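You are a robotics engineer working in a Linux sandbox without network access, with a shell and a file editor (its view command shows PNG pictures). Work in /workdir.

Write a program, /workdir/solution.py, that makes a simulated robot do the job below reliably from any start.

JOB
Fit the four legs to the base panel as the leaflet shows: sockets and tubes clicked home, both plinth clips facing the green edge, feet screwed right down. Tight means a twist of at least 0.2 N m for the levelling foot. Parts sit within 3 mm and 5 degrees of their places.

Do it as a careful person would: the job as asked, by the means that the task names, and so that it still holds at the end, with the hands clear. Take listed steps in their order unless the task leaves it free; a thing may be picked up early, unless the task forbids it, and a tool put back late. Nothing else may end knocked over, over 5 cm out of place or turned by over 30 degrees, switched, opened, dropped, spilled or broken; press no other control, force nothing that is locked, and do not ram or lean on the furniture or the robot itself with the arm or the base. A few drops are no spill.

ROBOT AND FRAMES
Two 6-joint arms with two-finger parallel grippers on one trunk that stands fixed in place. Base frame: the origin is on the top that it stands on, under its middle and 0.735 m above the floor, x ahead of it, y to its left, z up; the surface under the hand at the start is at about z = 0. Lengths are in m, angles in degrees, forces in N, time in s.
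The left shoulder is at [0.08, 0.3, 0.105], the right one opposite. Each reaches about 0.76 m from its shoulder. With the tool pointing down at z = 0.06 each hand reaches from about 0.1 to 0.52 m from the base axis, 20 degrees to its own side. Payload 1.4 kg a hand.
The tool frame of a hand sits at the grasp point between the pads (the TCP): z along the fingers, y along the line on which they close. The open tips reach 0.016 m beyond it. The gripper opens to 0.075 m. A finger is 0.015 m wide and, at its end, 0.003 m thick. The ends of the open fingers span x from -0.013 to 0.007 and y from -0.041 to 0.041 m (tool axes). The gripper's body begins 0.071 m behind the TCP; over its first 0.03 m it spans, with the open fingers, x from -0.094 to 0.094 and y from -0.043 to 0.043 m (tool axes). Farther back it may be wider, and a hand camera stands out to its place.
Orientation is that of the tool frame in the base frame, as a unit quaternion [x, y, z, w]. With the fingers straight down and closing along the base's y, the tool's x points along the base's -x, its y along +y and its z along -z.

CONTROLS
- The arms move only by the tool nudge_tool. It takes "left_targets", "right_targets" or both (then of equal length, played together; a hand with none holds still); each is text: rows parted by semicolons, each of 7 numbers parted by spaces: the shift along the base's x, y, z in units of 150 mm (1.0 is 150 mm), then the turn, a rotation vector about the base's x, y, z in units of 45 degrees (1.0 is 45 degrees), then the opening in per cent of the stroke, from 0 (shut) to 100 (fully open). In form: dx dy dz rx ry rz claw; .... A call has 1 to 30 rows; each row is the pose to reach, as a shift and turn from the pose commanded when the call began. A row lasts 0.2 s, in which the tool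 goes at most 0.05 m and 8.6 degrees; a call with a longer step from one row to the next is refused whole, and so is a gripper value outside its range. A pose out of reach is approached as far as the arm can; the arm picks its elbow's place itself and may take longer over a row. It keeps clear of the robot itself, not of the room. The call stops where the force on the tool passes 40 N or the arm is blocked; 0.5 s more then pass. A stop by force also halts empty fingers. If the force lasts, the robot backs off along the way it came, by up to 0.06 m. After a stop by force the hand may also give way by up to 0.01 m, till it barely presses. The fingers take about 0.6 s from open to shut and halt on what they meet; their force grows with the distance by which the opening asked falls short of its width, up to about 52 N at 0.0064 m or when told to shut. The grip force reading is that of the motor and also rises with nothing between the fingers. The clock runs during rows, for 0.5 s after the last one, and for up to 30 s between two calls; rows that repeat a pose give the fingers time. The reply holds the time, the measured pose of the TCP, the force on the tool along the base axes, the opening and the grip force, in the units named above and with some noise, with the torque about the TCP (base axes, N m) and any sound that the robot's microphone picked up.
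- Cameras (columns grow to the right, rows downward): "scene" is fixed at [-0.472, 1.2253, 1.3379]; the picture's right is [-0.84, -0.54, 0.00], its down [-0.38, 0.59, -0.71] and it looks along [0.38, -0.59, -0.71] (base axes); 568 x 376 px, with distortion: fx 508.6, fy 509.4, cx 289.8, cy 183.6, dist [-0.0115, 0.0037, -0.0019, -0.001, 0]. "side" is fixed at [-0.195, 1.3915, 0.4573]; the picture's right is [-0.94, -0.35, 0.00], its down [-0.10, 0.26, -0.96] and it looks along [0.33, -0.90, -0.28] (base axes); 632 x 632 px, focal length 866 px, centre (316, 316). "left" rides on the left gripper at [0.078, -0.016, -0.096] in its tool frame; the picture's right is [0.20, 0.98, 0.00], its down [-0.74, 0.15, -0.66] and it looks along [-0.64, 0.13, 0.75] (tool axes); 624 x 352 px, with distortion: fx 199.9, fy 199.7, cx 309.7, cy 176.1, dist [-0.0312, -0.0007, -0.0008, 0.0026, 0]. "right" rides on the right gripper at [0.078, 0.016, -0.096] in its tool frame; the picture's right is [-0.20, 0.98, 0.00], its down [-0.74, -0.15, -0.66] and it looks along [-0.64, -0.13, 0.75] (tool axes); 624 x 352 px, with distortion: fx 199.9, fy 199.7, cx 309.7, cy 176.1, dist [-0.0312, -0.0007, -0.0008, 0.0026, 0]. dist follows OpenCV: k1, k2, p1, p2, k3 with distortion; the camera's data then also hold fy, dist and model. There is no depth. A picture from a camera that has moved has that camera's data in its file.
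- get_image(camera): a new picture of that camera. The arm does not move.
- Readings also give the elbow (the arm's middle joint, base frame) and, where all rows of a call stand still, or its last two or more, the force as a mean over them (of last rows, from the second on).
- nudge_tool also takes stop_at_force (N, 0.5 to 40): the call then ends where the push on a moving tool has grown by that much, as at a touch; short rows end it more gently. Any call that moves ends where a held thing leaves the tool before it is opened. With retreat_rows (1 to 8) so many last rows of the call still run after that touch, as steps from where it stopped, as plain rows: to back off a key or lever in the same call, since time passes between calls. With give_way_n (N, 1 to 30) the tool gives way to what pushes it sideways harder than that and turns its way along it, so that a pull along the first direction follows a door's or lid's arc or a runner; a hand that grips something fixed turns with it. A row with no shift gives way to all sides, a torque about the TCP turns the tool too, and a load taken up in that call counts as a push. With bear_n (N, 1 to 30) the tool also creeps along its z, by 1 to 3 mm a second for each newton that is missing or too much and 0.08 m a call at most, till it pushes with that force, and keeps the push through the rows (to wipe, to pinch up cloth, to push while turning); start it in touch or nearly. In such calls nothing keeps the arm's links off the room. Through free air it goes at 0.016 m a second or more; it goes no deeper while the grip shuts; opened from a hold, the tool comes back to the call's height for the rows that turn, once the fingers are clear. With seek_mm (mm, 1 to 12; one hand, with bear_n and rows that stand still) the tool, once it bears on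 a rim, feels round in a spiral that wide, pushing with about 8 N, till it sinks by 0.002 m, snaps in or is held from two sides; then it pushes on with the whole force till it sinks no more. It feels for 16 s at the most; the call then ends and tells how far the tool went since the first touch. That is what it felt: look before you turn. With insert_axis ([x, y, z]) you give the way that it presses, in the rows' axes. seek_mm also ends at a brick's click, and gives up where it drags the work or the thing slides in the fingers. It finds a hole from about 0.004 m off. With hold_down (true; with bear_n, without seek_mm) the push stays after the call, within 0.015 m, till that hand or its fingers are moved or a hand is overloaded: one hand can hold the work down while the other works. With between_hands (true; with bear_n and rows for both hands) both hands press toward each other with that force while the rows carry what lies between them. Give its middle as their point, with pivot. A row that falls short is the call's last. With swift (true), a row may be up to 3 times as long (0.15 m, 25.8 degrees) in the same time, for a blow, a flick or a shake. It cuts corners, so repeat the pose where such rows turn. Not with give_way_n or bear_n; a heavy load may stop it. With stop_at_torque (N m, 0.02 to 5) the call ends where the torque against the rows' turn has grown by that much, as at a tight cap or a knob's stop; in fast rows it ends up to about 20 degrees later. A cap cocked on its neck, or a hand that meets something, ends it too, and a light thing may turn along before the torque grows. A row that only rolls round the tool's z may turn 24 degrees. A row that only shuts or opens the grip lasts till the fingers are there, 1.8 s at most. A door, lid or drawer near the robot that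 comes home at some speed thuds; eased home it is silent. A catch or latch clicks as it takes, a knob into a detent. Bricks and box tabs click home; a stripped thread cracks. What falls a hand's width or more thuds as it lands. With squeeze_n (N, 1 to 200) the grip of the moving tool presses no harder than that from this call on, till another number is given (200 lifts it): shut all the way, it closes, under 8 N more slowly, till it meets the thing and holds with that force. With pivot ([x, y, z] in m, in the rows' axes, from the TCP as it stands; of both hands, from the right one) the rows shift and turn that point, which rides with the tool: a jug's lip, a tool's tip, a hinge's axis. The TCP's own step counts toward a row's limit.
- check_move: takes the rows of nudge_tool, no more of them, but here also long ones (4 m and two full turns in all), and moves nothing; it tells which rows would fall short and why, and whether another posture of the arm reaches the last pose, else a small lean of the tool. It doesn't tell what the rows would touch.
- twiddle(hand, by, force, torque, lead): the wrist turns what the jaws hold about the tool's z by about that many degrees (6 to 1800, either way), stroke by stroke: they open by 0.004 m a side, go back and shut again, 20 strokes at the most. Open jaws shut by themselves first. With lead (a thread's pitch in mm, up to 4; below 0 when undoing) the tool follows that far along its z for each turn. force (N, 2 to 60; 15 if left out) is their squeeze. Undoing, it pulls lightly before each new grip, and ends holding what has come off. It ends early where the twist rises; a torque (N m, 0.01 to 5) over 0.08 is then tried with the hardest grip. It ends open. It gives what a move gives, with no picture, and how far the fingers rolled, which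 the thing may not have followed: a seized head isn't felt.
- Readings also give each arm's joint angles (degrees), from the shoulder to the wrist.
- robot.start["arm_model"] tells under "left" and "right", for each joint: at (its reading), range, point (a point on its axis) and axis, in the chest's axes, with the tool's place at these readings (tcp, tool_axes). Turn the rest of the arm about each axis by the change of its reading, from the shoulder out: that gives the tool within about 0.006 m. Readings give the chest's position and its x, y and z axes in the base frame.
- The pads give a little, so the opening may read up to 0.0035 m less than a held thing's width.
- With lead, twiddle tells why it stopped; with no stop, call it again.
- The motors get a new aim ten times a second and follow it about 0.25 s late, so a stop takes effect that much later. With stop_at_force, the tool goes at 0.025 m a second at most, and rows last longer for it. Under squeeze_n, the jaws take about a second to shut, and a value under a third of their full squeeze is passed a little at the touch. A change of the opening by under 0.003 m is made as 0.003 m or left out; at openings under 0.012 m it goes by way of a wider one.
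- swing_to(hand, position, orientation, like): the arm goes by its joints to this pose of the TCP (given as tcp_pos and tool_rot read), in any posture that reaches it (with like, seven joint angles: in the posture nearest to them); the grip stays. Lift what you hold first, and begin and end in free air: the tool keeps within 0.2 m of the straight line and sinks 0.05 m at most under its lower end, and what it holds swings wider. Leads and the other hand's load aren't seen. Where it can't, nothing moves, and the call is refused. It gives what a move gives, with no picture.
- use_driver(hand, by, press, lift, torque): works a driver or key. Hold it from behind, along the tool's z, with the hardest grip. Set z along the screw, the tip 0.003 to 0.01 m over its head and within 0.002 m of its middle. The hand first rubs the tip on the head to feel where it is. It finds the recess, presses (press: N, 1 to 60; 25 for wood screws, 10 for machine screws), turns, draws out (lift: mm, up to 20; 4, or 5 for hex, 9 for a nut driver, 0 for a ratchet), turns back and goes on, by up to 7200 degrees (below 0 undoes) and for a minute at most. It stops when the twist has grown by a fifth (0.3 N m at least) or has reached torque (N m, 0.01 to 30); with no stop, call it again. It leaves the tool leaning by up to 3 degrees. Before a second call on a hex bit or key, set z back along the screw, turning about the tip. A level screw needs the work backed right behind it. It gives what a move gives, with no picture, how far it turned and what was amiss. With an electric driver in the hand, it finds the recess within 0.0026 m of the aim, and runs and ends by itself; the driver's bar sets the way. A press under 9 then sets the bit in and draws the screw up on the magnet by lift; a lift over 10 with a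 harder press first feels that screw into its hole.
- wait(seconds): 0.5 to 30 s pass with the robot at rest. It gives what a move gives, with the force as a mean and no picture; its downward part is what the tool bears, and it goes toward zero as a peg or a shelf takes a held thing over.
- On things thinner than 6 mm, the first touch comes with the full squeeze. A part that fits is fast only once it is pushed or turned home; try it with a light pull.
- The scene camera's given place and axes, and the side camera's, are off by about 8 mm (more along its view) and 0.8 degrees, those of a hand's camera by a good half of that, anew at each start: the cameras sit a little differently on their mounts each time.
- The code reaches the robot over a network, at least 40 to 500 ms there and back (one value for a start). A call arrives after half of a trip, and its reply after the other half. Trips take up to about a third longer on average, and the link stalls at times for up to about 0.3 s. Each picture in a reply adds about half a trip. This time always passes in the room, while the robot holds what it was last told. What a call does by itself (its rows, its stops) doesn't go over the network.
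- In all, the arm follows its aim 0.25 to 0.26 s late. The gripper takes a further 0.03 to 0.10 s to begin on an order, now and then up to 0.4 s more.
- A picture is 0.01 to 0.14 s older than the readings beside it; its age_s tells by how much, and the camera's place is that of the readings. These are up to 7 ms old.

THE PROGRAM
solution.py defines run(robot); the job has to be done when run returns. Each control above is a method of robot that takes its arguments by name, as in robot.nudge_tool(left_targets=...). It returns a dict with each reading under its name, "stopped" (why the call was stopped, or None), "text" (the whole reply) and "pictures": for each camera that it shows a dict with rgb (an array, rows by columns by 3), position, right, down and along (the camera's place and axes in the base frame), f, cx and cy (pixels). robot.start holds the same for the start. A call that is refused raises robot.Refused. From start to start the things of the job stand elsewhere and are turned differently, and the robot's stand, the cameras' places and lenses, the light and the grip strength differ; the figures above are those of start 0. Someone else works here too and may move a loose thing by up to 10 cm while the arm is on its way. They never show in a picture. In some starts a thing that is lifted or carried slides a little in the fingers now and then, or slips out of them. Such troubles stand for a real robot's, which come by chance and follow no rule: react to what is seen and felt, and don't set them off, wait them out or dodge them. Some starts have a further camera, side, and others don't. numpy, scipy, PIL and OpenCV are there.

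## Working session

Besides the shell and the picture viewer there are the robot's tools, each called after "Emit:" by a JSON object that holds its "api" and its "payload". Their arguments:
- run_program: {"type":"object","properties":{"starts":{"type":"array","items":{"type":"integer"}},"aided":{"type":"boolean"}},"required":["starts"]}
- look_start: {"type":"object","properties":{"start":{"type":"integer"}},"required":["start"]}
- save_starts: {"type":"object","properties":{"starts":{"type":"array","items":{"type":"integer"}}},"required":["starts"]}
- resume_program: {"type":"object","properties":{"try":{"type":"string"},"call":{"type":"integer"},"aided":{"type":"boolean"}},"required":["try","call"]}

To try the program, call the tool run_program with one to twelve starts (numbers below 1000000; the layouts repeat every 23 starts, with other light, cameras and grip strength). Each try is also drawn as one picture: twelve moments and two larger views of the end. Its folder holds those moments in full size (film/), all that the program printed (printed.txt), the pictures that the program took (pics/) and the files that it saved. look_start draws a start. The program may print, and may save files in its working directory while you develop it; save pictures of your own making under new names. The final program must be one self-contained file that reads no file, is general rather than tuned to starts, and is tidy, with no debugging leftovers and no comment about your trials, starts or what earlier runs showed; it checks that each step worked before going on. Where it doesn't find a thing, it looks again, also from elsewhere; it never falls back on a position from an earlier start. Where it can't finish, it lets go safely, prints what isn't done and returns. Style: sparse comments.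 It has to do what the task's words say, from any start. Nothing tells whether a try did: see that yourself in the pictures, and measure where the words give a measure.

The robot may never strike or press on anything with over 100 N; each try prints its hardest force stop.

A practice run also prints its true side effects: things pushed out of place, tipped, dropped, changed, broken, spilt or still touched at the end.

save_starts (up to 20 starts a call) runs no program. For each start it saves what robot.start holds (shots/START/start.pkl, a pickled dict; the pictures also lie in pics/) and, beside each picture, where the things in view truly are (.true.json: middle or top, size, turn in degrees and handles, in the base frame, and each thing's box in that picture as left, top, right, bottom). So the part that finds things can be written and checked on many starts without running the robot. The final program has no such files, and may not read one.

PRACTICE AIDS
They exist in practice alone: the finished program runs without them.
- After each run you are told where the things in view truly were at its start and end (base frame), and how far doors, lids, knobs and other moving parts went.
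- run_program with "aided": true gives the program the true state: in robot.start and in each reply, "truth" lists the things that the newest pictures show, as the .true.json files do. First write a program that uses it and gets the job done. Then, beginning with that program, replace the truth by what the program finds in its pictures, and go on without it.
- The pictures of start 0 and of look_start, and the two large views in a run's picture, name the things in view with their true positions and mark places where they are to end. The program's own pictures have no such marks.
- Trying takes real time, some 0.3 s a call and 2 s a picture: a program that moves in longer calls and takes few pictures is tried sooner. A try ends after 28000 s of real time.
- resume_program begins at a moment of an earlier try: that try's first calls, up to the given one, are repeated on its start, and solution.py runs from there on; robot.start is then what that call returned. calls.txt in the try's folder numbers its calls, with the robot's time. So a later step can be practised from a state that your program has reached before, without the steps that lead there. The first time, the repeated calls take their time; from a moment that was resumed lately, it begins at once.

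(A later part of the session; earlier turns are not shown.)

```bash
cd /workdir/dev; cat find.py; grep -n "plate\|TROUBLE" ../runs/027_start109/notes.txt | cut -c1-160 | head -80
```

```text
CELL = 0.0025
GRID = np.stack(np.meshgrid(np.arange(-0.05, 0.8, CELL), np.arange(-0.65, 0.95, CELL), indexing='ij'), -1)
PANEL_TOP = 0.018


def lying(tilt, height, ways=1):
    """Poses on a level top, with the axis tilted by so many degrees in so many directions."""
    return list(pose(rz(np.arange(ways) * 2 * np.pi / ways) @ ry(tilt * DEG), height * EZ))


UPRIGHT = {'foot': lying(0, 0.021), 'socket': lying(0, 0.022) + lying(0, 0.028) + lying(27.5, 0.022, 8), 'tube': lying(0, 0.0535)}
OVERTURNED = {'foot': lying(180, 0.021) + lying(74.7, 0.0253, 12), 'socket': lying(180, 0.022) + lying(105.3, 0.0265, 12), 'tube': lying(180, 0.0535)}


def cell_of(xy):
    return tuple(np.moveaxis(np.clip(((xy - GRID[0, 0]) / CELL + 0.5).astype(int), 0, np.array(GRID.shape[:2]) - 1), -1, 0))


def top_view(shot, camera, image, z, grid=GRID):
    """The image laid on the level plane at height z, and where it is valid."""
    Q = apply(inv(camera), np.dstack([grid, np.full(grid.shape[:2], z)]))
    valid = shot.sees(Q.reshape(-1, 3)).reshape(Q.shape[:2])
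    return cv2.remap(image, shot.project(Q).astype(np.float32), None, cv2.INTER_LINEAR), valid


def panel_guess(shot, camera):
    """A score and a rough pose for the best white square with a green edge."""
    rgb, valid = top_view(shot, camera, shot.rgb, PANEL_TOP, GRID[::2, ::2])
    if valid.sum() < 2000:
        return 0.0, None
    tone = np.log(rgb + 8.0)
    tone -= np.median(tone[valid], 0)
    white = cv2.erode(np.clip(tone.min(2) / 0.2, -1, 1).astype(np.float32), np.ones((2, 2))) * valid
    green = np.clip((tone[..., 1] - tone[..., 0] - 0.1) / 0.15, 0, 1).astype(np.float32) * valid
    green = cv2.dilate(green, np.ones((5, 5)))
    cells = np.stack(np.meshgrid(*[np.arange(-48, 49) * 2 * CELL] * 2, indexing='ij'), -1)
    best = 0.0, None
    for yaw in np.arange(0, 360, 6) * DEG:
        u, v = np.moveaxis(cells @ rz(yaw)[:2, :2], 2, 0)
        size = np.maximum(np.abs(u), np.abs(v))
        inside, around, edge = size < 0.12, (size > 0.14) & (size < 0.17), (np.abs(u + 0.133) < 0.004) & (np.abs(v) < 0.13)
        score = (cv2.filter2D(white, -1, inside / inside.sum() - 0.6 * around / around.sum(), borderType=cv2.BORDER_CONSTANT) +
                 cv2.filter2D(green, -1, edge / edge.sum() - 2.0 * inside / inside.sum(), borderType=cv2.BORDER_CONSTANT))
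        at = np.unravel_index(score.argmax(), score.shape)
        if score[at] > best[0]:
            best = score[at], pose(rz(yaw), [*GRID[::2, ::2][at], PANEL_TOP])
    return best


def mosaic(views):
    """Brightness seen from above, 1 on the bare table, and how well each cell was seen."""
    total, weights = 0, 1e-6
    for shot, C in views:
        value, valid = top_view(shot, C, shot.rgb.max(2).astype(np.float32), 0.019)
        d2 = ((GRID - C[:2, 3]) ** 2).sum(2) + C[2, 3] ** 2
        w = valid * (C[2, 3] ** 2 / d2) ** 3 / d2
        if w.max() > 0.3:
            total, weights = total + w * value / np.median(value[w > 0.1 * w.max()]), weights + w
    return np.where(weights > 0.1, total / weights, 1).astype(np.float32), weights


def litter(views, known):
    """Distance from each cell to the nearest coloured thing, such as a wooden block."""
    total, weights = 0, 1e-6
    for shot, C in views:
        rgb, valid = top_view(shot, C, shot.rgb, 0.018)
        d2 = ((GRID - C[:2, 3]) ** 2).sum(2) + C[2, 3] ** 2
        w = valid * (C[2, 3] ** 2 / d2) ** 3 / d2
        if w.max() > 0.3:
            tone = np.log(rgb + np.float32(25))
            tone -= np.median(tone[w > 0.1 * w.max()], 0)
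            total, weights = total + w * (np.ptp(tone, axis=2) > 0.2) * (tone.max(2) > -0.45), weights + w
    coloured = cv2.morphologyEx((total / weights > 0.5).astype(np.uint8), cv2.MORPH_OPEN, np.ones((3, 3)))
    return cv2.distanceTransform((1 - coloured) * ~known, cv2.DIST_L2, 5) * CELL


def peaks(score, least, apart):
    n = int(2 * apart / CELL) | 1
    found = []
    for at in sorted(np.argwhere((score >= cv2.dilate(score, np.ones((5, 5)))) & (score > least)), key=lambda at: -score[tuple(at)]):
        if all(np.abs(at - other).max() > n // 2 for other in found):
            found.append(at)
    return [tuple(at) for at in found]


def sightings(views, allowed, fallen):
    """Rough guesses from the view from above: lists of (kind, pose) that may explain one spot. The fallen kinds may lie any way up."""
    bright, _ = mosaic(views)
    dark = np.clip((0.72 - bright) / 0.2, 0, 1)
    cells = np.stack(np.meshgrid(*[np.arange(-28, 29) * CELL] * 2, indexing='ij'), -1)
    r = np.linalg.norm(cells, axis=2)

    def contrast(image, inside, around, weight):
        return cv2.filter2D(image, -1, inside / inside.sum() - weight * around / around.sum()) * allowed

    for at in peaks(contrast(dark, r < 0.022, (r > 0.036) & (r < 0.046), 0.7), 0.4, 0.015)[:30]:
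        yield [(kind, shift([*GRID[at], 0]) @ T) for kind in UPRIGHT for T in UPRIGHT[kind] + OVERTURNED[kind] * (kind in fallen)]
    yaws, scores = np.arange(0, 180, 7.5) * DEG, []
    for yaw in yaws:
        u, v = np.abs(np.moveaxis(cells @ rz(yaw)[:2, :2], 2, 0))
        scores.append(contrast(dark, (u < 0.05) & (v < 0.013), (u < 0.066) & (v < 0.03) & ((u > 0.058) | (v > 0.022)), 0.7))
    for at in peaks(np.max(scores, 0), 0.55, 0.015)[:20]:
        yaw = yaws[np.argmax([s[at] for s in scores])]
        yield [('tube', pose(rz(yaw + flip) @ ry(np.pi / 2), [*GRID[at], 0.017])) for flip in (0, np.pi)]
    yaws, scores = np.arange(0, 360, 15) * DEG, []
    pale = np.clip(bright, 0.5, 1.3)
    for yaw in yaws:
        u, v = np.moveaxis(cells @ rz(yaw)[:2, :2], 2, 0)
        v = np.abs(v)
        face = (np.abs(r - 0.0192) < 0.002) | ((u > 0.019) & (u < 0.035) & (v < 0.007)) | ((np.abs(u - 0.0335) < 0.002) & (v < 0.023))
        shade = (r < 0.017) + 0.8 * ((u > 0.012) & (u < 0.032) & (v < 0.021) & (r > 0.021)) + 0.3 * (np.abs(r - 0.0235) < 0.003)
        scores.append(likeness(pale, cv2.GaussianBlur(-np.minimum(shade, 1) * ~face, (0, 0), 0.6), (r < 0.027) | ((u > 0) & (u < 0.04) & (v < 0.026))))
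    for at in peaks(np.max(scores, 0) * allowed, 0.6, 0.015)[:6]:
        yield [('clip', pose(rz(yaws[np.argmax([s[at] for s in scores])] + a), [*GRID[at], 0.009])) for a in np.arange(0, 360, 45) * DEG]


def likeness(image, pattern, window):
    """Normalised correlation with the pattern inside the window."""
    w = window / window.sum()
    pattern = (pattern - (pattern * w).sum()) * window
    variance = cv2.filter2D(image * image, -1, w) - cv2.filter2D(image, -1, w) ** 2
    return cv2.filter2D(image, -1, pattern * w) / np.sqrt((np.maximum(variance, 0) + 0.03 ** 2) * (pattern ** 2 * w).sum())


def judge(views, kind, T, others, sigma, rng):
    """Slide and turn a guess on the table to where it best fits all views; gives its score and pose."""
    groups = []
    for shot, C in views:
        back = inv(C)
        e = outline(shot, SHAPES[kind], back @ T, [(o.shape, back @ o.pose) for o in others])
        if len(e.Q) >= 12:
            groups.append(e.group(adjoint(back @ shift(T[:3, 3])) * sigma, 36, SHAPES[kind].contrast))
    if not groups:
        return 0.0, T
    x, score = search([(*group, flow[..., sigma > 0]) for *group, flow in groups], rng, 150)
    d = np.zeros(6)
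    d[sigma > 0] = x * sigma[sigma > 0]
    return score - 0.08 * (kind == 'clip'), pose(nudge(d)[:3, :3] @ T[:3, :3], T[:3, 3] + d[:3])


def evidence(shot, back, shape, T, others):
    """How much a picture speaks for the shape being at T: edges that show count for it, missing ones against it."""
    edges = outline(shot, shape, back @ T, [(o.shape, back @ o.pose) for o in others])
    if not len(edges.Q):
        return 0.0
    off, rise = edges.find(2.0)
    return (np.minimum(rise / 0.06, 1) * np.exp(-0.5 * off ** 2) - 0.45).sum()


def shows_dark(views, kind, T, others):
    """Whether the views show a dark body at T that the other dark parts do not account for."""
    P = apply(T, np.vstack([0.7 * r * ring(8) + z * EZ for r, z0, z1 in SHAPES[kind].cylinders for z in np.arange(z0 + 0.003, z1, 0.008)]))
    tones = []
    for shot, C in views:
        Q = apply(inv(C), P)
        free = shot.sees(Q)
        for other in (o for o in others if o.shape.dark):
            eye = apply(inv(other.pose), C[:3, 3])
            free &= np.isinf(other.shape.depth(eye, apply(inv(other.pose), P) - eye, 0.003))
        tones.append(shot.gray[tuple((shot.project(Q[free]) + 0.5).astype(int).T[::-1])])
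    return max(map(len, tones), default=0) > 0.2 * len(P) and np.mean(np.concatenate(tones) < 0.62) > 0.6


def best_views(views, p, most=5):
    rated = []
    for shot, C in views:
        d = C[:3, 3] - p
        seen = shot.sees(apply(inv(C), p + 0.02 * ring(8))).mean()
        rated.append(seen ** 2 * d[2] / np.linalg.norm(d) ** 2.5)
    return [views[i] for i in np.argsort(rated)[::-1][:most] if rated[i] > 0.25 * max(rated) > 0]


def detect(views, allowed, ground, others, fallen, least, rng):
    """(score, kind, pose) of the parts seen with more than the least score, best first, no two in one place."""
    def likelihood(rating):
        return rating[0] + 0.08 * (rating[2] in fallen)

    rated = []
    for guesses in sightings(views, allowed, fallen):
        guesses = [(kind, shift(ground[cell_of(T[:2, 3])] * EZ) @ T) for kind, T in guesses]
        near = best_views(views, guesses[0][1][:3, 3])
        tried = sorted([(*judge(near[:3], kind, T, others, spread(0.006, 0, 0, 10), rng), kind) for kind, T in guesses], key=likelihood, reverse=True)
        rated += [(*judge(near, kind, T, others, spread(0.002, 0, 0, 6), rng), kind) for score, T, kind in tried[:4] if score > 0.15]
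    found = []
    for score, T, kind in sorted(rated, key=likelihood, reverse=True):
        if score > least and all(clearance(kind, T, k, U) > -0.008 for _, k, U in found):
            if kind == 'clip' or shows_dark(best_views(views, T[:3, 3]), kind, T, others):
                found.append((score, kind, T))
    return found


def beads(kind, T):
    """Centres and the radius of spheres that roughly fill a part."""
    if kind == 'tube':
        return apply(T, np.linspace(-0.04, 0.04, 7)[:, None] * EZ), 0.017
    return T[None, :3, 3], 0.025


def clearance(kind, T, other, U):
    (a, ra), (b, rb) = beads(kind, T), beads(other, U)
    return np.linalg.norm((a[:, None] - b)[..., :2], axis=2).min() - ra - rb
506:862 #533 plate 0 True 9.508 -9.35 -0.03145 [-1.4 -0.5 -0.2 0.8 0.4]
682:1274 #746 plate 0 False 3.567 -5.13 -90 [-0.0 0.0 0.0 0.0 -0.0]
687:1281 #750 plate 0 False 8.22 -10.09 -88.5 [0.0 0.0 -0.0 -0.0 -0.0]
693:1296 #755 plate 0 False 12.11 -30.13 -88.5 [-0.0 0.0 0.0 0.0 0.0]
714:1348 #779 plate 0 True 7.608 -14.04 102.9 [-0.876 -0.437 0.085 -0.349 0.081]
727:1377 #793 plate 0 False 3.383 -9.335 91.5 [-0.0 0.0 0.0 -0.0 -0.0]
733:1392 #798 plate 0 True 5.77 -26.3 7.944 [-0.972 -0.796 0.065 0.823 -0.229]
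752:1429 #819 plate 0 True 16.42 -8.986 0.5715 [-1.4 0.1 -0.2 1.0 0.2]
875:1762 #983 plate 1 True 18.99 -7.423 -108.4 [-0.388 0.262 -0.052 -0.136 -0.144]
893:1817 #1008 plate 1 False -5.794 -16.69 168 [0.0 -0.0 0.0 -0.0 0.0]
898:1825 #1011 plate 1 False -15 -30.77 168 [-0.0 -0.0 0.0 0.0 0.0]
903:1831 #1014 plate 1 False -23.66 -40.8 6 [-0.0 -0.0 0.0 -0.0 -0.0]
922:1875 #1036 plate 1 False 10.99 -7.924 -162 [-0.0 -0.0 0.0 0.0 0.0]
927:1884 #1039 plate 1 True 26.66 -12.92 -160.7 [-0.195 0.656 0.125 -0.34 -0.006]
944:1927 #1060 plate 1 False -2.173 -13.9 -169.5 [0.0 0.0 0.0 -0.0 0.0]
948:1934 #1063 plate 1 False -14.77 -28.21 9 [-0.0 -0.0 0.0 0.0 -0.0]
954:1946 #1067 plate 1 False -19.85 -46.15 7.5 [0.0 -0.0 0.0 0.0 -0.0]
974:1997 #1090 plate 1 False 6.095 -11.54 -160.5 [0.0 0.0 0.0 -0.0 -0.0]
979:2005 #1093 plate 1 True 23.06 -17.31 -159.4 [-0.281 0.568 0.097 -0.274 0.087]
996:2048 #1114 plate 1 False -1.151 -11.33 165 [-0.0 0.0 -0.0 0.0 0.0]
1001:2057 #1117 plate 1 False -12.88 -30 129 [0.0 -0.0 0.0 -0.0 0.0]
1006:2064 #1120 plate 1 False -24.55 -40.58 4.5 [0.0 -0.0 -0.0 0.0 0.0]
1024:2107 #1142 plate 1 True 8.917 -8.571 -161 [-0.295 0.499 -0.424 0.183 -0.033]
1042:2153 #1163 plate 1 False -5.843 -16.34 172.5 [0.0 -0.0 0.0 -0.0 0.0]
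1047:2167 #1168 plate 1 True -17.4 -32.57 10.99 [-1.1 0.1 0.1 -0.4 0.1]
1059:2190 #1181 TROUBLE the front left clip does not face the green edge
1062:2196 #1186 plate 1 False 2.867 -10.9 -3 [0.0 0.0 0.0 -0.0 -0.0]
1067:2203 #1190 plate 1 True -4.445 -22.4 0.413 [-0.836 0.304 0.084 0.168 -0.118]
1339:2874 #1533 plate 0 True 6.524 -9.631 0.4922 [-1.3 0.2 -0.0 0.6 0.3]
1344:2880 #1536 plate 1 False 4.511 -11.31 6.109e-18 [0.0 -0.0 0.0 0.0 0.0]
1349:2886 #1539 plate 1 False 11.56 -21.76 -5.424e-19 [0.0 0.0 0.0 -0.0 -0.0]
1354:2893 #1542 plate 1 False 6.303 -30.79 -1.5 [-0.0 0.0 0.0 0.0 -0.0]
1373:2941 #1564 plate 1 False 7.055 -11 -171 [0.0 0.0 0.0 0.0 -0.0]
1378:2946 #1567 plate 1 True 22.06 -17.94 -168.8 [-0.469 0.395 -0.012 0.106 0.266]
1397:2992 #1589 plate 1 False -8.293 -18.25 172.5 [0.0 0.0 0.0 0.0 -0.0]
1401:3000 #1592 plate 1 False -21.29 -33.19 138 [-0.0 0.0 0.0 -0.0 -0.0]
1405:3006 #1595 plate 1 False -31.57 -43.89 154.5 [-0.0 -0.0 -0.0 0.0 0.0]
1423:3051 #1617 plate 1 False -0.3212 -13.88 -165 [0.0 -0.0 0.0 0.0 0.0]
1428:3058 #1620 plate 1 True 5.212 -19.5 -159.7 [-0.656 0.148 0.066 0.038 0.224]
1447:3099 #1642 plate 1 False -6.979 -16.22 165 [0.0 -0.0 0.0 0.0 0.0]
1452:3107 #1645 plate 1 False -12.92 -30.63 147 [-0.0 -0.0 0.0 -0.0 0.0]
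1456:3114 #1648 plate 1 False -33.06 -46.62 123 [0.0 0.0 0.0 -0.0 0.0]
1475:3158 #1670 plate 1 True 15.9 -9.634 -161.2 [-0.571 0.37 -0.022 -0.352 -0.549]
1493:3202 #1692 plate 1 False -5.574 -15.5 156 [0.0 -0.0 0.0 0.0 0.0]
1497:3209 #1696 plate 1 False -18.36 -30.34 18 [-0.0 0.0 0.0 0.0 -0.0]
1502:3216 #1699 plate 1 False -27.17 -44.01 19.5 [0.0 0.0 -0.0 -0.0 -0.0]
1522:3260 #1721 plate 1 True 11.06 -10.89 -158 [-0.653 0.4 -0.014 -0.181 -0.285]
1538:3298 #1739 TROUBLE the front left clip does not face the green edge
1541:3306 #1744 plate 1 False -4.622 -16.04 156 [0.0 -0.0 0.0 0.0 0.0]
1545:3314 #1747 plate 1 False -18.61 -30.1 156 [-0.0 -0.0 -0.0 0.0 0.0]
1550:3320 #1750 plate 1 False -25.2 -41.31 168 [0.0 -0.0 0.0 -0.0 0.0]
1569:3363 #1772 plate 1 False 0.9868 -14.34 -160.5 [-0.0 -0.0 0.0 0.0 0.0]
1574:3370 #1775 plate 1 True 9.091 -29.2 -157.8 [-0.909 0.736 0.124 -0.308 0.089]
1592:3413 #1796 plate 1 False -8.215 -16.27 148.5 [-0.0 0.0 0.0 0.0 -0.0]
1597:3420 #1800 plate 1 False -13.19 -28.85 -151.5 [0.0 -0.0 0.0 -0.0 0.0]
1601:3426 #1803 plate 1 False -26.02 -40.37 172.5 [-0.0 0.0 0.0 0.0 -0.0]
1619:3471 #1825 plate 1 False -2.933 -15.85 -162 [0.0 0.0 0.0 -0.0 -0.0]
1624:3480 #1829 plate 1 True 3.644 -26.09 -159.3 [-0.838 0.731 0.096 -0.085 0.365]
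1643:3530 #1853 plate 1 False -4.361 -13.49 177 [-0.0 0.0 0.0 0.0 0.0]
1648:3536 #1856 plate 1 False -11.86 -27.33 171 [-0.0 0.0 0.0 0.0 0.0]
1652:3544 #1859 plate 1 False -23.86 -37.41 -144 [0.0 -0.0 0.0 -0.0 0.0]
1671:3588 #1882 plate 1 False 4.078 -12.68 -163.5 [-0.0 -0.0 0.0 0.0 0.0]
1676:3595 #1886 plate 1 False 7.25 -22.94 -162 [0.0 -0.0 0.0 -0.0 -0.0]
1681:3602 #1889 plate 1 True 15.67 -32.65 -161.4 [-0.554 0.817 -0.063 -0.009 0.294]
1699:3649 #1911 plate 1 False -5.729 -13.78 157.5 [-0.0 -0.0 0.0 0.0 0.0]
1704:3656 #1915 plate 1 False -11.98 -28.19 -162 [0.0 0.0 0.0 -0.0 0.0]
1709:3662 #1918 plate 1 False -24.71 -41.92 12 [-0.0 0.0 -0.0 0.0 -0.0]
1727:3708 #1940 plate 1 False -7.604 -15.96 165 [0.0 -0.0 0.0 -0.0 0.0]
1732:3716 #1943 plate 1 True -1.24 -26.2 -160.2 [-0.884 0.721 0.23 0.101 0.261]
1748:3757 #1962 TROUBLE the front left clip does not face the green edge
1751:3766 #1967 plate 1 False -6.406 -17.27 168 [0.0 -0.0 0.0 -0.0 0.0]
1756:3774 #1970 plate 1 False -16.09 -33.98 141 [-0.0 -0.0 0.0 0.0 -0.0]
1762:3790 #1976 plate 1 False -35.27 -55.14 142.5 [0.0 0.0 0.0 -0.0 -0.0]
1780:3843 #1999 plate 1 False 11.64 -1.457 -160.5 [0.0 0.0 -0.0 -0.0 -0.0]
1785:3851 #2003 plate 1 False 14.62 -11.48 -159 [-0.0 -0.0 0.0 0.0 -0.0]
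1790:3858 #2006 plate 1 True 31.9 -17.41 -159.4 [-0.161 0.262 -0.171 0.108 -0.018]
1807:3900 #2028 plate 1 False -4.649 -15.1 172.5 [0.0 -0.0 0.0 -0.0 0.0]
1811:3908 #2031 plate 1 False -9.33 -24.12 177 [-0.0 0.0 0.0 0.0 -0.0]
1817:3924 #2037 plate 1 False -25.25 -43.74 13.5 [-0.0 0.0 0.0 0.0 -0.0]
1837:3978 #2061 plate 1 False 8.966 -7.984 -162 [0.0 -0.0 0.0 -0.0 0.0]
```

```bash
cd /workdir/dev; cat arm.py; cat plan.py
```

```text
# Moving an arm

STIFFNESS = np.array([80, 80, 80, 10, 10, 10.0])
STROKE, MOST_OVERREACH, MOST_MOVES = 0.075, 0.121, 12
SUBSETS = [[j for j in range(6) if n >> j & 1] for n in range(1, 64)]
MAST = Shape([(0.03, -0.1, 0.7), (0.052, -0.1, 0.075)])
SHOULDER = Shape([(0.04, -0.11, 0.0)], [([-0.041, -0.105, -0.11], [0.041, 0.105, -0.045])])


def link_balls(at):
    """Balls along the upper arm, the forearm, the wrist and its motor."""
    b, s, e, w, c = (at[..., i:i + 1, :] for i in range(5))
    t = np.linspace(0.25, 1, 4)[:, None]
    return np.concatenate([s + t * (e - s), e + t * (w - e), c, c - 0.058 * unit(np.cross(np.cross(EZ, s - b), c - w))], -2)


def elbow_room(hand, Q):
    """How far each row of joints is from where the robot would stop the arm: at its own body, or with the wrist over the shoulder."""
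    T, at, _ = chain(hand, Q)
    balls = np.vstack([hand_balls(hand, STROKE)[:-7:3], hand_balls(hand, STROKE)[-7:-2]])
    P, radius = apply(T, balls[:, :3]), balls[:, 3]
    s, upper = at[:, 1:2], at[:, 2:3] - at[:, 1:2]
    t = np.clip(((P - s) * upper).sum(2) / UPPER ** 2, 0, 1)
    least = (np.linalg.norm(P - s - t[..., None] * upper, axis=2) - 0.048 + 0.03 * t - radius).min(1)
    P, radius = np.concatenate([P, link_balls(at)[:, 4:]], 1), np.r_[radius, [0.04] * 6]
    for shape, origin in ((MAST, 0), *((SHOULDER, arm_base(side)) for side in SIGN)):
        least = np.minimum(least, (shape.distance(P - origin) - radius).min(1))
    outward = ((at[:, 4] - at[:, 0]) * unit(at[:, 1] - at[:, 0])).sum(1)
    return np.minimum(least, outward - 0.02)


class Halted(Exception):
    """A step did not work out."""


class Arm(Linkage):
    def __init__(self, robot, hand, belief):
        super().__init__(hand, belief)
        self.robot, self.opening, self.squeeze, self.heard = robot, STROKE, None, ''
        self.held, self.grasp, self.held_width, self.tries, self.shot = None, None, 0.0, 0, None
        self.q = read_joints(hand, robot.start[hand + '_joint angles'])
        self.aim, self.in_step, self.low, self.other = self.q, False, False, None
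        self.take(robot.start)

    def take(self, reply):
        q = read_joints(self.hand, reply[self.hand + '_joint angles'])
        T = fk(self.hand, q)
        J = point_jacobian(self.hand, q, T[:3, 3])[:3]
        q = q + J.T @ np.linalg.solve(J @ J.T + 0.25 ** 2 * np.eye(3), reply[self.hand + '_tcp_pos'] - T[:3, 3])
        step = q - self.q
        self.drift = np.abs(step).max()
        self.moved(q, np.where(np.abs(step) > 2 * DEG, np.tanh((self.aim - q) / (0.1 * DEG)),
                               np.clip(self.lean + (np.abs(step) > 0.1 * DEG) * step / (0.15 * DEG), -1, 1)))
        self.force = np.array(reply.get(self.hand + '_mean force', reply[self.hand + '_force']), float)
        self.torque = np.array(reply[self.hand + '_torque'], float)
        self.width = reply[self.hand + '_finger_gap']
        self.heard += reply['text']
        self.reply = reply

    def order(self, control, **arguments):
        try:
            return getattr(self.robot, control)(**arguments)
        except self.robot.Refused as why:
            raise Halted('the %s arm was refused: %s' % (self.hand, why))

    def lost_hold(self):
        """Whether the held part is gone; near other things the fingers may have closed on one of those instead."""
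        return self.held and self.width < max(0.4 * self.held_width, self.low * (self.grasp.width - 0.007))

    def wait(self, seconds=0.5):
        self.take(self.robot.wait(seconds=seconds))

    def swing(self, q):
        """Go by an absolute order, which also tells exactly what the arm is aiming at."""
        T = fk(self.hand, q)
        reply = self.order('swing_to', hand=self.hand, position=T[:3, 3].tolist(), orientation=Rot.from_matrix(T[:3, :3]).as_quat().tolist())
        self.aim, self.in_step = q, True
        self.take(reply)
        if reply['stopped']:
            self.lose_step()

    def lose_step(self):
        """A stop makes both arms aim at where they stand."""
        for arm in (self, self.other):
            arm.aim, arm.in_step = arm.q, False

    def resync(self):
        if not self.in_step and not self.low:
            self.swing(np.clip(self.q, LOW + DEG, HIGH - DEG))

    def play(self, aims, openings=None, **options):
        """One row for each of these joint aims."""
        openings = [self.opening] * len(aims) if openings is None else openings
        if self.squeeze:
            options['squeeze_n'], self.squeeze = self.squeeze, None
        for i in range(0, len(aims), 30):
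            before, said = self.aim, self.reply['text']
            T0, T = fk(self.hand, before), fk(self.hand, np.array(aims[i:i + 30]))
            rows = np.c_[(T[:, :3, 3] - T0[:3, 3]) / 0.15, Rot.from_matrix(T[:, :3, :3] @ T0[:3, :3].T).as_rotvec(degrees=True) / 45,
                         np.clip(np.array(openings[i:i + 30]) / STROKE * 100, 0, 100)]
            reply = self.order('nudge_tool', **{self.hand + '_targets': '; '.join(' '.join('%.5f' % v for v in r) for r in rows)}, **options)
            self.aim, self.opening = aims[i + len(T) - 1], openings[i + len(T) - 1]
            self.take(reply)
            short = re.search(r'out of reach.*?row (\d+)', reply['text'])
            if reply['stopped']:
                self.lose_step()
                raise Halted('the %s arm %s' % (self.hand, reply['stopped']))
            if short:
                self.aim, self.in_step = [before, *aims[i:]][int(short[1]) - 1], False
                raise Halted('the %s arm fell short' % self.hand)
            if self.lost_hold():
                raise Halted('the %s slipped out' % self.held.kind)
            if 'leant on' in reply['text'] and 'leant on' not in said:
                raise Halted('the %s arm touched something' % self.hand)

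    def rows(self, aims, speed=1.0):
        """Rows along straight joint paths through the aims."""
        rows, q = [], self.aim
        if not np.isfinite(aims).all():
            raise Halted('the %s arm cannot reach there' % self.hand)
        for goal in aims:
            T = fk(self.hand, np.linspace(q, goal, 41))
            turn = Rot.from_matrix(T[1:, :3, :3] @ np.swapaxes(T[:-1, :3, :3], 1, 2)).magnitude()
            most = max(np.linalg.norm(np.diff(T[:, :3, 3], axis=0), axis=1).max() / 0.048, turn.max() / (8.4 * DEG))
            rows += list(np.linspace(q, goal, 1 + max(1, int(np.ceil(40 * most / speed))))[1:])
            q = goal
        return rows

    def friction(self, q):
        """How far each joint comes to rest behind its aim."""
        weight = np.abs(weight_torque(*chain(self.hand, q)))
        return (np.array([0.27, 0.25, 0.3, 0.6, 0.6, 0.6]) + np.array([0, 0.11, 0.12, 0.45, 0, 0]) * weight) * DEG

    def slack(self, share):
        """The present aim, eased so that no joint is about to slip."""
        band = share * self.friction(self.q)
        return self.q + np.clip(self.aim - self.q, -band, band)

    def ease(self):
        """Stop pressing on anything."""
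        aim = self.slack(1.0)
        if np.abs(aim - self.aim).max() > 0.5 * DEG:
            self.play(self.rows([aim], 0.6) + [aim])

    def lead(self, path):
        """Aims that make the joints pass along the path in spite of friction."""
        steps = np.diff([self.q, *path], axis=0)
        return [np.clip(q + self.friction(q) * np.tanh(d / (0.4 * DEG)), LOW - DEG, HIGH + DEG) for q, d in zip(path, steps)]

    def follow(self, path, speed=1.0, **options):
        rows = self.rows(self.lead(path), speed)
        self.play(rows + rows[-1:], **options)

    def grip(self, opening, squeeze=None):
        self.squeeze = squeeze
        self.play([self.aim] * 2, [opening] * 2)

    def line(self, start, end, step=0.015):
        """Joint path along the straight line between two true tool poses."""
        d = twist(inv(start) @ end)
        n = int(np.ceil(max(np.linalg.norm(d[:3]) / step, np.linalg.norm(d[3:]) / (8 * DEG), 1)))
        return self.readings_for(np.array([start @ nudge(d * k / n) for k in range(1, n + 1)]))

    def jacobian_at(self, point):
        return point_jacobian(self.hand, self.angles(), apply(inv(self.stand()), point))

    def slide(self, goal, speed=0.4):
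        self.follow(self.line(self.pose, goal), speed)

    def lift(self, goal):
        """Slide up to the goal or, where that is out of reach, rise as high with the shoulder alone."""
        path, T = self.line(self.pose, goal), self.pose
        if margin(path).min() < 0:
            path = [self.q + (goal[2, 3] - T[2, 3]) / self.jacobian_at(T[:3, 3])[2, 1] * np.eye(6)[1]]
        self.follow(path, 0.4)

    def align(self, frame, goal, tolerance, hover=None, tries=MOST_MOVES):
        """Bring a frame of the hand to the goal, moving the few joints that do it best; gives the number of moves.

        With hover it stays that much higher, at the place from which the shoulder alone lowers it onto the goal."""
        W = adjoint(pose(goal[:3, :3].T)) / tolerance[:, None]
        for moves in range(tries):
            T = self.pose @ frame
            e, J = np.r_[goal[:3, 3] - T[:3, 3], twist(goal @ inv(T))[3:]], self.jacobian_at(T[:3, 3])
            if hover:
                slide = J[:, 1] / J[2, 1] - np.eye(6)[2]
                e, J = e - slide * e[2] + hover * np.eye(6)[2], J - np.outer(slide, J[2])
            e, J = W @ e, W @ J
            note('  align', e, (self.aim - self.q) / DEG)
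            if (np.abs(e) < [1, 1, 1, 1.5, 1.5, 1.2]).all():
                return moves
            options = []
            for joints in SUBSETS:
                A = J[:, joints]
                d = np.linalg.solve(A.T @ A + np.eye(len(joints)) / (4 * DEG) ** 2, A.T @ e)
                options.append((((e - A @ d) ** 2).sum() + ((A * 0.17 * DEG) ** 2).sum() + ((d / (4 * DEG)) ** 2).sum(), joints, d))
            _, joints, d = min(options, key=lambda o: o[0])
            lag, band = self.aim - self.q, self.friction(self.q)
            aim = self.slack(0.4)
            aim[joints] = self.q[joints] + d + np.sign(d) * np.clip(np.sign(d) * lag[joints], band[joints], 2.2 * band[joints])
            if margin(aim) < -DEG:
                break
            self.play(self.rows([aim]) + [aim])
        return tries

    def sink(self, point, depth):
        """Lower the point with the shoulder alone."""
        aim = self.slack(0.25)
        self.play([aim])
        aim = aim.copy()
        aim[1] = self.q[1] - depth / self.jacobian_at(point)[2, 1] + self.friction(self.q)[1]
        self.play(self.rows([aim], 0.1) + [aim] * 2)

    def pushing(self, q, point, force):
        """The aim at which the joints, standing at q, press with this force at the point."""
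        _, at, axes = chain(self.hand, q + self.sag(q))
        return q + np.cross(axes, apply(inv(self.stand()), point)[..., None, :] - at) @ force / STIFFNESS

    def can_press(self, Q, point, force):
        return self.allowed(self.pushing(Q, point, -force * EZ), Q, MOST_OVERREACH - 0.008)

    def bear(self, q, point, force, speed=0.2):
        """Press down toward the joints q, but no harder than the robot allows; gives the force that was asked."""
        aims = np.linspace(self.q, self.pushing(q, point, -force * EZ), 41)
        k = np.flatnonzero(self.allowed(aims, self.q)).max(initial=0)
        self.play(self.rows([aims[k]], speed) + [aims[k]] * 2)
        return force * k / 40

    def allowed(self, aims, q, most=MOST_OVERREACH):
        """Which aims the robot accepts while the joints are held at q."""
        near = np.linalg.norm(fk(self.hand, aims)[:, :3, 3] - fk(self.hand, q)[..., :3, 3], axis=1) < most
        return near & (elbow_room(self.hand, aims) > 0.002) & (margin(aims) > -1.5 * DEG)

    def look(self):
        for _ in range(3):
            self.wait()
            if self.drift < 0.17 * DEG:
                break
        shot = Shot(self.robot.get_image(camera=self.hand)['pictures'][self.hand])
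        shot.arm, shot.joints = self, (self.q, self.lean)
        unsure = np.sqrt(np.diag(self.belief.P)[self.slot][self.MOUNT][:3].max())
        for P in (finger_points(self.width, -1), finger_points(self.width, 1), rail_points(self.width) - [0, 0, 0.008]):
            shot.hide(apply(inv(self.mount), P), int(2 + 2500 * unsure))
        self.shot = shot
        return shot


# Choosing grasps

class Grasp:
    """The tool's pose in a part's frame, and the part's width between the pads."""

    def __init__(self, width, height, tilt, turn=0, back=0.0, ahead=0.0, aside=0.0, gape=0.02, cost=0.0):
        self.T = shift(ahead * EX) @ pose(rz(turn * DEG)) @ pose(tool_rot(0, tilt * DEG), [-back, aside, height])
        self.width, self.opening, self.cost, self.tilt = width, min(width + gape, STROKE), cost, tilt
        self.by_wall = aside != 0


GRASPS = {'socket': [Grasp(0.043, 0.015, t, cost=(t < 0 or t > 45) * 2.0) for t in (-60, -45, -30, -15, 0, 10, 20, 30, 45, 60)] +
                    [Grasp(0.043, 0.012, t, cost=3) for t in (-90, 90)] + [Grasp(0.058, -0.008, t) for t in (-150, -135, -110, 110, 135, 150)],
          'tube': [Grasp(0.031, 0.038, t) for t in (0, 15, 30, 45)] +
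                  [Grasp(w, h, t, back=np.sign(t) * 0.005, gape=0.016, cost=c + extra) for w, h, extra in ((0.034, 0.002, 0), (0.031, 0.036, 2))
                   for t, c in ((60, 0), (70, 1), (90, 2), (-45, 0), (-55, 1), (-70, 2), (-90, 2), (-125, 2), (115, 2))],
          'clip': [Grasp(0.042, 0.012, t, turn, gape=0.016, cost=c + (t / 30) ** 4) for turn, c in ((0, 0), (-11, 2), (11, 2)) for t in (0, 15, 30, 45)] +
                  [Grasp(0.042, 0.012, t, turn, gape=0.016, cost=c + (t / 30) ** 4) for turn, c in ((180, 0), (158, 2), (202, 2)) for t in (-20, 0, 15, 30, 45)] +
                  [Grasp(0.056, 0.012, t, turn, ahead=0.007, cost=(t / 30) ** 4) for turn in (90, -90) for t in (-20, 0, 15, 30, 45)] +
                  [Grasp(0.0075, 0.013, t, side * turn, back=0.0065, aside=side * 0.0172, gape=0.017, cost=3) for side in (-1, 1) for turn in range(-10, 191, 25) for t in (10, 30)],
          'foot': [Grasp(0.0574, 0.017, t, cost=(t < 0) * 2.0) for t in (-30, -15, 0, 10, 20, 30, 40, 50)] +
                  [Grasp(0.0574, 0.02, t, back=np.sign(t) * 0.005, cost=4) for t in (-80, -50, 57, 80)] + [Grasp(0.041, -0.016, t) for t in (-135, -126, 126, 135)]}
RESTS = {'socket': lying(27.5, 0.022, 4), 'tube': lying(0, 0.0535) + lying(90, 0.017, 8), 'clip': lying(0, 0.009, 12), 'foot': lying(0, 0.021)}
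SIDE_RESTS = {'socket': lying(105.3, 0.0265, 8), 'foot': lying(88, 0.0287, 8)}
TURNS = pose(rz(np.arange(0, 360, 10) * DEG))
NEVER, REGRASP, EASY_REACH = 1000.0, 12.0, 0.33


def raised(T, by):
    return shift(by * EZ) @ T


def backed(T, by):
    """The tool pose drawn back, half upward and half along the fingers."""
    return shift(by * unit(EZ - T[..., :3, 2])) @ T


def stances(room, arm, kind, poses, hold, opening, skip, low=0.0, high=0.03, push=0.0):
    """The cost of having the tool at hold in the frame of a part, for each of its poses and each turn about its axis."""
    tool = np.array(poses)[:, None] @ TURNS[:1 if kind == 'clip' else None] @ hold
    cost = np.full(tool.shape[:2], NEVER)
    ok = (np.abs(tool[..., 2, 1]) < 0.55) & (tool[..., 2, 2] < -0.25)
    Q = arm.readings_for(np.array([raised(tool[ok], low), raised(tool[ok], high), backed(raised(tool[ok], low), 0.055)]))
    spare = margin(Q).min(0)
    Q, spare, ok[ok] = Q[:, spare > 0], spare[spare > 0], spare > 0
    if ok.any():
        gap = room.clearance(arm, Q.reshape(-1, 6), opening, skip=skip, resting=True).reshape(3, -1).min(0)
        T, at, axes = chain(arm.hand, Q[0])
        levers = np.cross(axes, T[:, None, :3, 3] - at)[:, 3:, 2]
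        cramped = (np.maximum(0.016 - gap, 0) / 0.005) ** 2 + (np.maximum(14 * DEG - spare, 0) / (6 * DEG)) ** 2 + 20 * ((gap < 0.002) | (spare < 3 * DEG))
        awkward = ((levers / 0.06) ** 2).sum(1) * (0.05 + push) + 0.2 * Q[0, :, 5] ** 2 + (T[:, 2, 1] / 0.25) ** 2
        for force in (18, 24, 30) if push else ():
            awkward += 4 * push * ~arm.can_press(Q[0], (tool[ok] @ inv(hold))[:, :3, 3], force)
        cost[ok] = np.where(gap < -0.002, NEVER, cramped + awkward)
    return cost


def pick_costs(room, arm, part, grasp, poses=None, push=0.0):
    return grasp.cost + stances(room, arm, part.kind, [part.pose] if poses is None else poses, grasp.T, grasp.opening, [part, *part.below], push=push)


def seat_costs(room, arm, part, grasp, seat, hold=None, low=None):
    return NEVER * grasp.by_wall + stances(room, arm, part.kind, [seat.pose], grasp.T if hold is None else hold, grasp.opening, [part, *seat.below],
                                           seat.release if low is None else low, seat.entry + 0.025, seat.push)[0]


def sweep(costs, most=17):
    """The longest run of usable turns: the angle at its anticlockwise end, and its length."""
    ok = np.tile(costs < 20, 2)
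    runs = [min(np.argmin(np.r_[ok[k + len(costs):k:-1], False]), most + 1) for k in range(len(costs))]
    k = int(np.argmax([n - 0.01 * np.roll(costs, -k - 1)[::-1][:n].sum() for k, n in enumerate(runs)]))
    return k * 10 * DEG, (runs[k] - 1) * 10 * DEG


def resting_places(room, part):
    """Poses in which the part could be put down for a fresh grip: mid-panel, and on bare table before each arm."""
    cells = GRID[::8, ::8]
    others = np.vstack([beads(p.kind, p.pose)[0][:, :2] for p in room.parts if p is not part] + [np.ones(2)])
    free = np.minimum(np.linalg.norm(cells[..., None, :] - others, axis=3).min(2) - 0.03, room.litter[::8, ::8] + 0.02)
    spots = [room.panel.T[:3, 3]] if np.linalg.norm(others - room.panel.T[:2, 3], axis=1).min() > 0.1 else []
    for arm in room.arms:
        reach = np.linalg.norm(cells - arm_base(arm.hand)[:2], axis=2)
        score = np.where(room.table(0.07)[::8, ::8], np.minimum(free, 0.1) - 0.2 * np.abs(reach - EASY_REACH), 0)
        for _ in range(2):
            at = np.unravel_index(score.argmax(), score.shape)
            if free[at] > (0.065 if part.kind == 'tube' else 0.045) and score[at] > 0:
                spots.append(np.r_[cells[at], 0])
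            score[np.linalg.norm(cells - cells[at], axis=2) < 0.12] = 0
    rests = RESTS[part.kind] + SIDE_RESTS.get(part.kind, []) * int(part.pose[2, 2] < 0.5)
    return np.array([shift(p) @ rest for p in spots for rest in rests]).reshape(-1, 4, 4)


def detours(room, part, ways, direct):
    """Resting places with the cost still to come from each, and that cost for each way of holding the part."""
    poses = resting_places(room, part)
    there = np.array([pick_costs(room, arm, part, grasp, poses).min(1) for arm, grasp in ways])
    to_go, rest = direct, None
    for _ in range(3):
        rest = (there + to_go[:, None]).min(0, initial=NEVER) + REGRASP
        to_go = np.minimum(direct, (there + rest).min(1, initial=NEVER))
    return poses, rest, to_go


def pushes(room, part, rng, way=0.045, count=100000):
    """Ways to push a part with the shut fingers to where it is easier to grip: (cost, arm, tool at the start, tool at the end)."""
    headings, points = ring(12), apply(part.pose, part_balls(part.kind)[:, :3])
    moved, bottom, top = shift(way * headings) @ part.pose, points[:, 2].min(), points[:, 2].max()
    after = np.min([pick_costs(room, arm, part, grasp, moved).min(1) for arm in room.arms for grasp in GRASPS[part.kind]], 0)
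    off_range = [np.min([np.abs(np.linalg.norm(T[..., :2, 3] - arm_base(hand)[:2], axis=-1) - EASY_REACH) for hand in SIGN], 0) for T in (part.pose, moved)]
    gain = (off_range[0] - off_range[1]) / way
    after = np.where((after >= NEVER) & (gain > 0.4), 200 - 40 * gain, after)
    for i, T in enumerate(moved):
        centres, radius = beads(part.kind, T)
        after[i] += REGRASP * any(clearance(part.kind, T, p.kind, p.pose) < 0.005 for p in room.parts if p is not part)
        after[i] += REGRASP * (bottom < PANEL_TOP / 2) * np.maximum(1 - room.litter[cell_of(centres[:, :2])].min() / radius, 0) * 2
    k = rng.integers(len(headings), size=count)
    azimuth, tilt, roll, level, lead = rng.uniform([-np.pi, 0, -np.pi, bottom + 0.005, 0.014], [np.pi, 60 * DEG, np.pi, bottom + 0.6 * (top - bottom), 0.045], (count, 5)).T
    R, behind = tool_rot(azimuth, tilt) @ rz(roll), ((part.pose[:3, 3] - points) @ headings.T).max(0)[k] + lead
    start = pose(R, part.pose[:3, 3] * [1, 1, 0] + level[:, None] * EZ - behind[:, None] * headings[k] - 0.016 * R[..., 2])
    end = shift((way + np.minimum(lead, 0.025))[:, None] * headings[k]) @ start
    options = []
    for arm in room.arms:
        Q = arm.readings_for(np.array([start, backed(start, 0.055), end, backed(end, 0.055)]))
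        keep = np.flatnonzero((margin(Q).min(0) > 5 * DEG) & (after[k] < after.min() + 2 * REGRASP) & (after[k] < NEVER))[:2500]
        gap = np.ones(len(keep))
        for rows, skip in zip(Q, ([], [], [part], [part])):
            if len(keep):
                gap = np.minimum(gap, room.clearance(arm, rows[keep], 0.0, skip=skip, resting=True))
                keep, gap = keep[gap > 0.002], gap[gap > 0.002]
        options += [(after[k[i]] + (max(0.016 - g, 0) / 0.004) ** 2, arm, start[i], end[i]) for i, g in zip(keep, gap)]
    return options
```

```bash
cd /workdir/dev; grep -n -B3 "plate 1" ../runs/027_start109/notes.txt | grep -v travel | sed -n 1,30p | cut -c1-170; grep -B2 "#1536 plate\|#1539 plate\|#1542 plate" ../runs/027_start109/notes.txt | cut -c1-170; cat v.py
```

```text
873-1762 #983 fits v203 p78/1.00/2.3 f15/1.00/1.7! t21/0.90/1.1 s44/0.98/2.0
874-1762 #983 fits v204 c73/0.67/1.0
875:1762 #983 plate 1 True 18.99 -7.423 -108.4 [-0.388 0.262 -0.052 -0.136 -0.144]
--
890-1808 #1003 stroke 121.8 2 0 [0.0 1.2 0.4 -0.4 0.2 -1.4] [-1.4 0.7 -0.8] [-0.05 -0.11 0.22] 0.0562
892-1817 #1008 fits v208 p84/1.00/2.7 t21/0.86/1.1 s28/1.00/1.7
893:1817 #1008 plate 1 False -5.794 -16.69 168 [0.0 -0.0 0.0 -0.0 0.0]
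--
896-1825 #1011 fits v209 p77/0.97/1.4 t17/0.71/1.7 s50/0.84/1.5
897-1825 #1011 fits v210 c62/0.29/1.0!
898:1825 #1011 plate 1 False -15 -30.77 168 [-0.0 -0.0 0.0 0.0 0.0]
--
901-1831 #1014 fits v211 p78/0.97/1.8 f105/0.61/4.6 f106/0.70/1.3 c16/0.50/0.5! t12/0.58/2.9! s17/1.00/1.0 s36/0.78/2.2
902-1831 #1014 fits v212 c82/0.59/2.0!
903:1831 #1014 plate 1 False -23.66 -40.8 6 [-0.0 -0.0 0.0 -0.0 -0.0]
--
920-1875 #1036 fits v216 p94/1.00/1.0 t23/0.83/0.8 s39/0.97/1.7 c12/0.42/0.6! s16/1.00/1.3
921-1875 #1036 fits v217 c53/0.51/1.3!
922:1875 #1036 plate 1 False 10.99 -7.924 -162 [-0.0 -0.0 0.0 0.0 0.0]
--
925-1884 #1039 fits v218 p112/0.94/1.2 f53/0.94/3.1 t26/0.92/2.0 s60/1.00/1.1 s26/0.92/1.1
926-1884 #1039 fits v219 c73/0.64/1.6
927:1884 #1039 plate 1 True 26.66 -12.92 -160.7 [-0.195 0.656 0.125 -0.34 -0.006]
--
941-1918 #1054 stroke 95.64 2 0 [-0.2 1.4 0.3 -0.6 0.0 -1.9] [-1.4 0.0 0.4] [-0.01 -0.08 0.22] 0.0566
943-1927 #1060 fits v223 p117/0.96/1.7 f48/0.58/2.6! t20/0.70/2.1 s25/0.96/0.8 f16/0.88/0.4 t16/0.69/0.1 c81/0.70/0.9 s38/1.00/0.8
944:1927 #1060 plate 1 False -2.173 -13.9 -169.5 [0.0 0.0 0.0 -0.0 0.0]
945-1927 #1060 truth [0.277 0.15 0.059]
947-1934 #1063 fits v224 p64/0.91/2.3 f27/0.93/2.9 t28/0.75/0.5 s65/0.85/1.2
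948:1934 #1063 plate 1 False -14.77 -28.21 9 [-0.0 -0.0 0.0 0.0 -0.0]
2880 #1536 fits v314 p89/1.00/1.0 t21/0.57/4.0! s46/1.00/1.4
2880 #1536 fits v315 c85/0.59/2.4!
2880 #1536 plate 1 False 4.511 -11.31 6.109e-18 [0.0 -0.0 0.0 0.0 0.0]
--
2886 #1539 fits v316 p96/1.00/2.1 f58/0.95/1.6 f70/0.81/2.5 t14/0.57/0.6! t14/0.71/0.7! c85/0.64/1.6 s35/1.00/0.5 s35/1.00/0.5
2886 #1539 fits v317 c84/0.51/1.3!
2886 #1539 plate 1 False 11.56 -21.76 -5.424e-19 [0.0 0.0 0.0 -0.0 -0.0]
--
2893 #1542 fits v318 p78/1.00/1.1 f61/0.62/3.4 t18/0.67/1.1 s41/0.85/1.7 s25/1.00/1.0
2893 #1542 fits v319 c82/0.49/1.7!
2893 #1542 plate 1 False 6.303 -30.79 -1.5 [-0.0 0.0 0.0 0.0 -0.0]
import sys,cv2,numpy as np
from sheet import sheet
# v.py run:n[,n..] ... [c=cols] [s=scale] [crop]
cols,scale,crop,g=2,0.75,False,0.75
ims,labs=[],[]
for a in sys.argv[1:]:
    if a.startswith('c='): cols=int(a[2:])
    elif a.startswith('s='): scale=float(a[2:])
    elif a=='crop': crop=True
    else:
        r,ns=a.split(':');a,b=r.split('_');r='%03d_start%s'%(int(a),b)
        for n in ns.split(','):
            im=cv2.imread('/workdir/runs/%s/v%03d.jpg'%(r,int(n)))[:,:,::-1];ims.append(im);labs.append('%s:%s'%(b,n))
if crop: ims=[im[40:460,240:700] for im in ims]
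sheet(ims,cols,scale=scale,labels=labs,gamma=g)
```

```bash
cd /workdir/dev; python3 v.py 27_109:208,210,212,315,317,319 c=2 s=0.85
```

```text
(no output)
```

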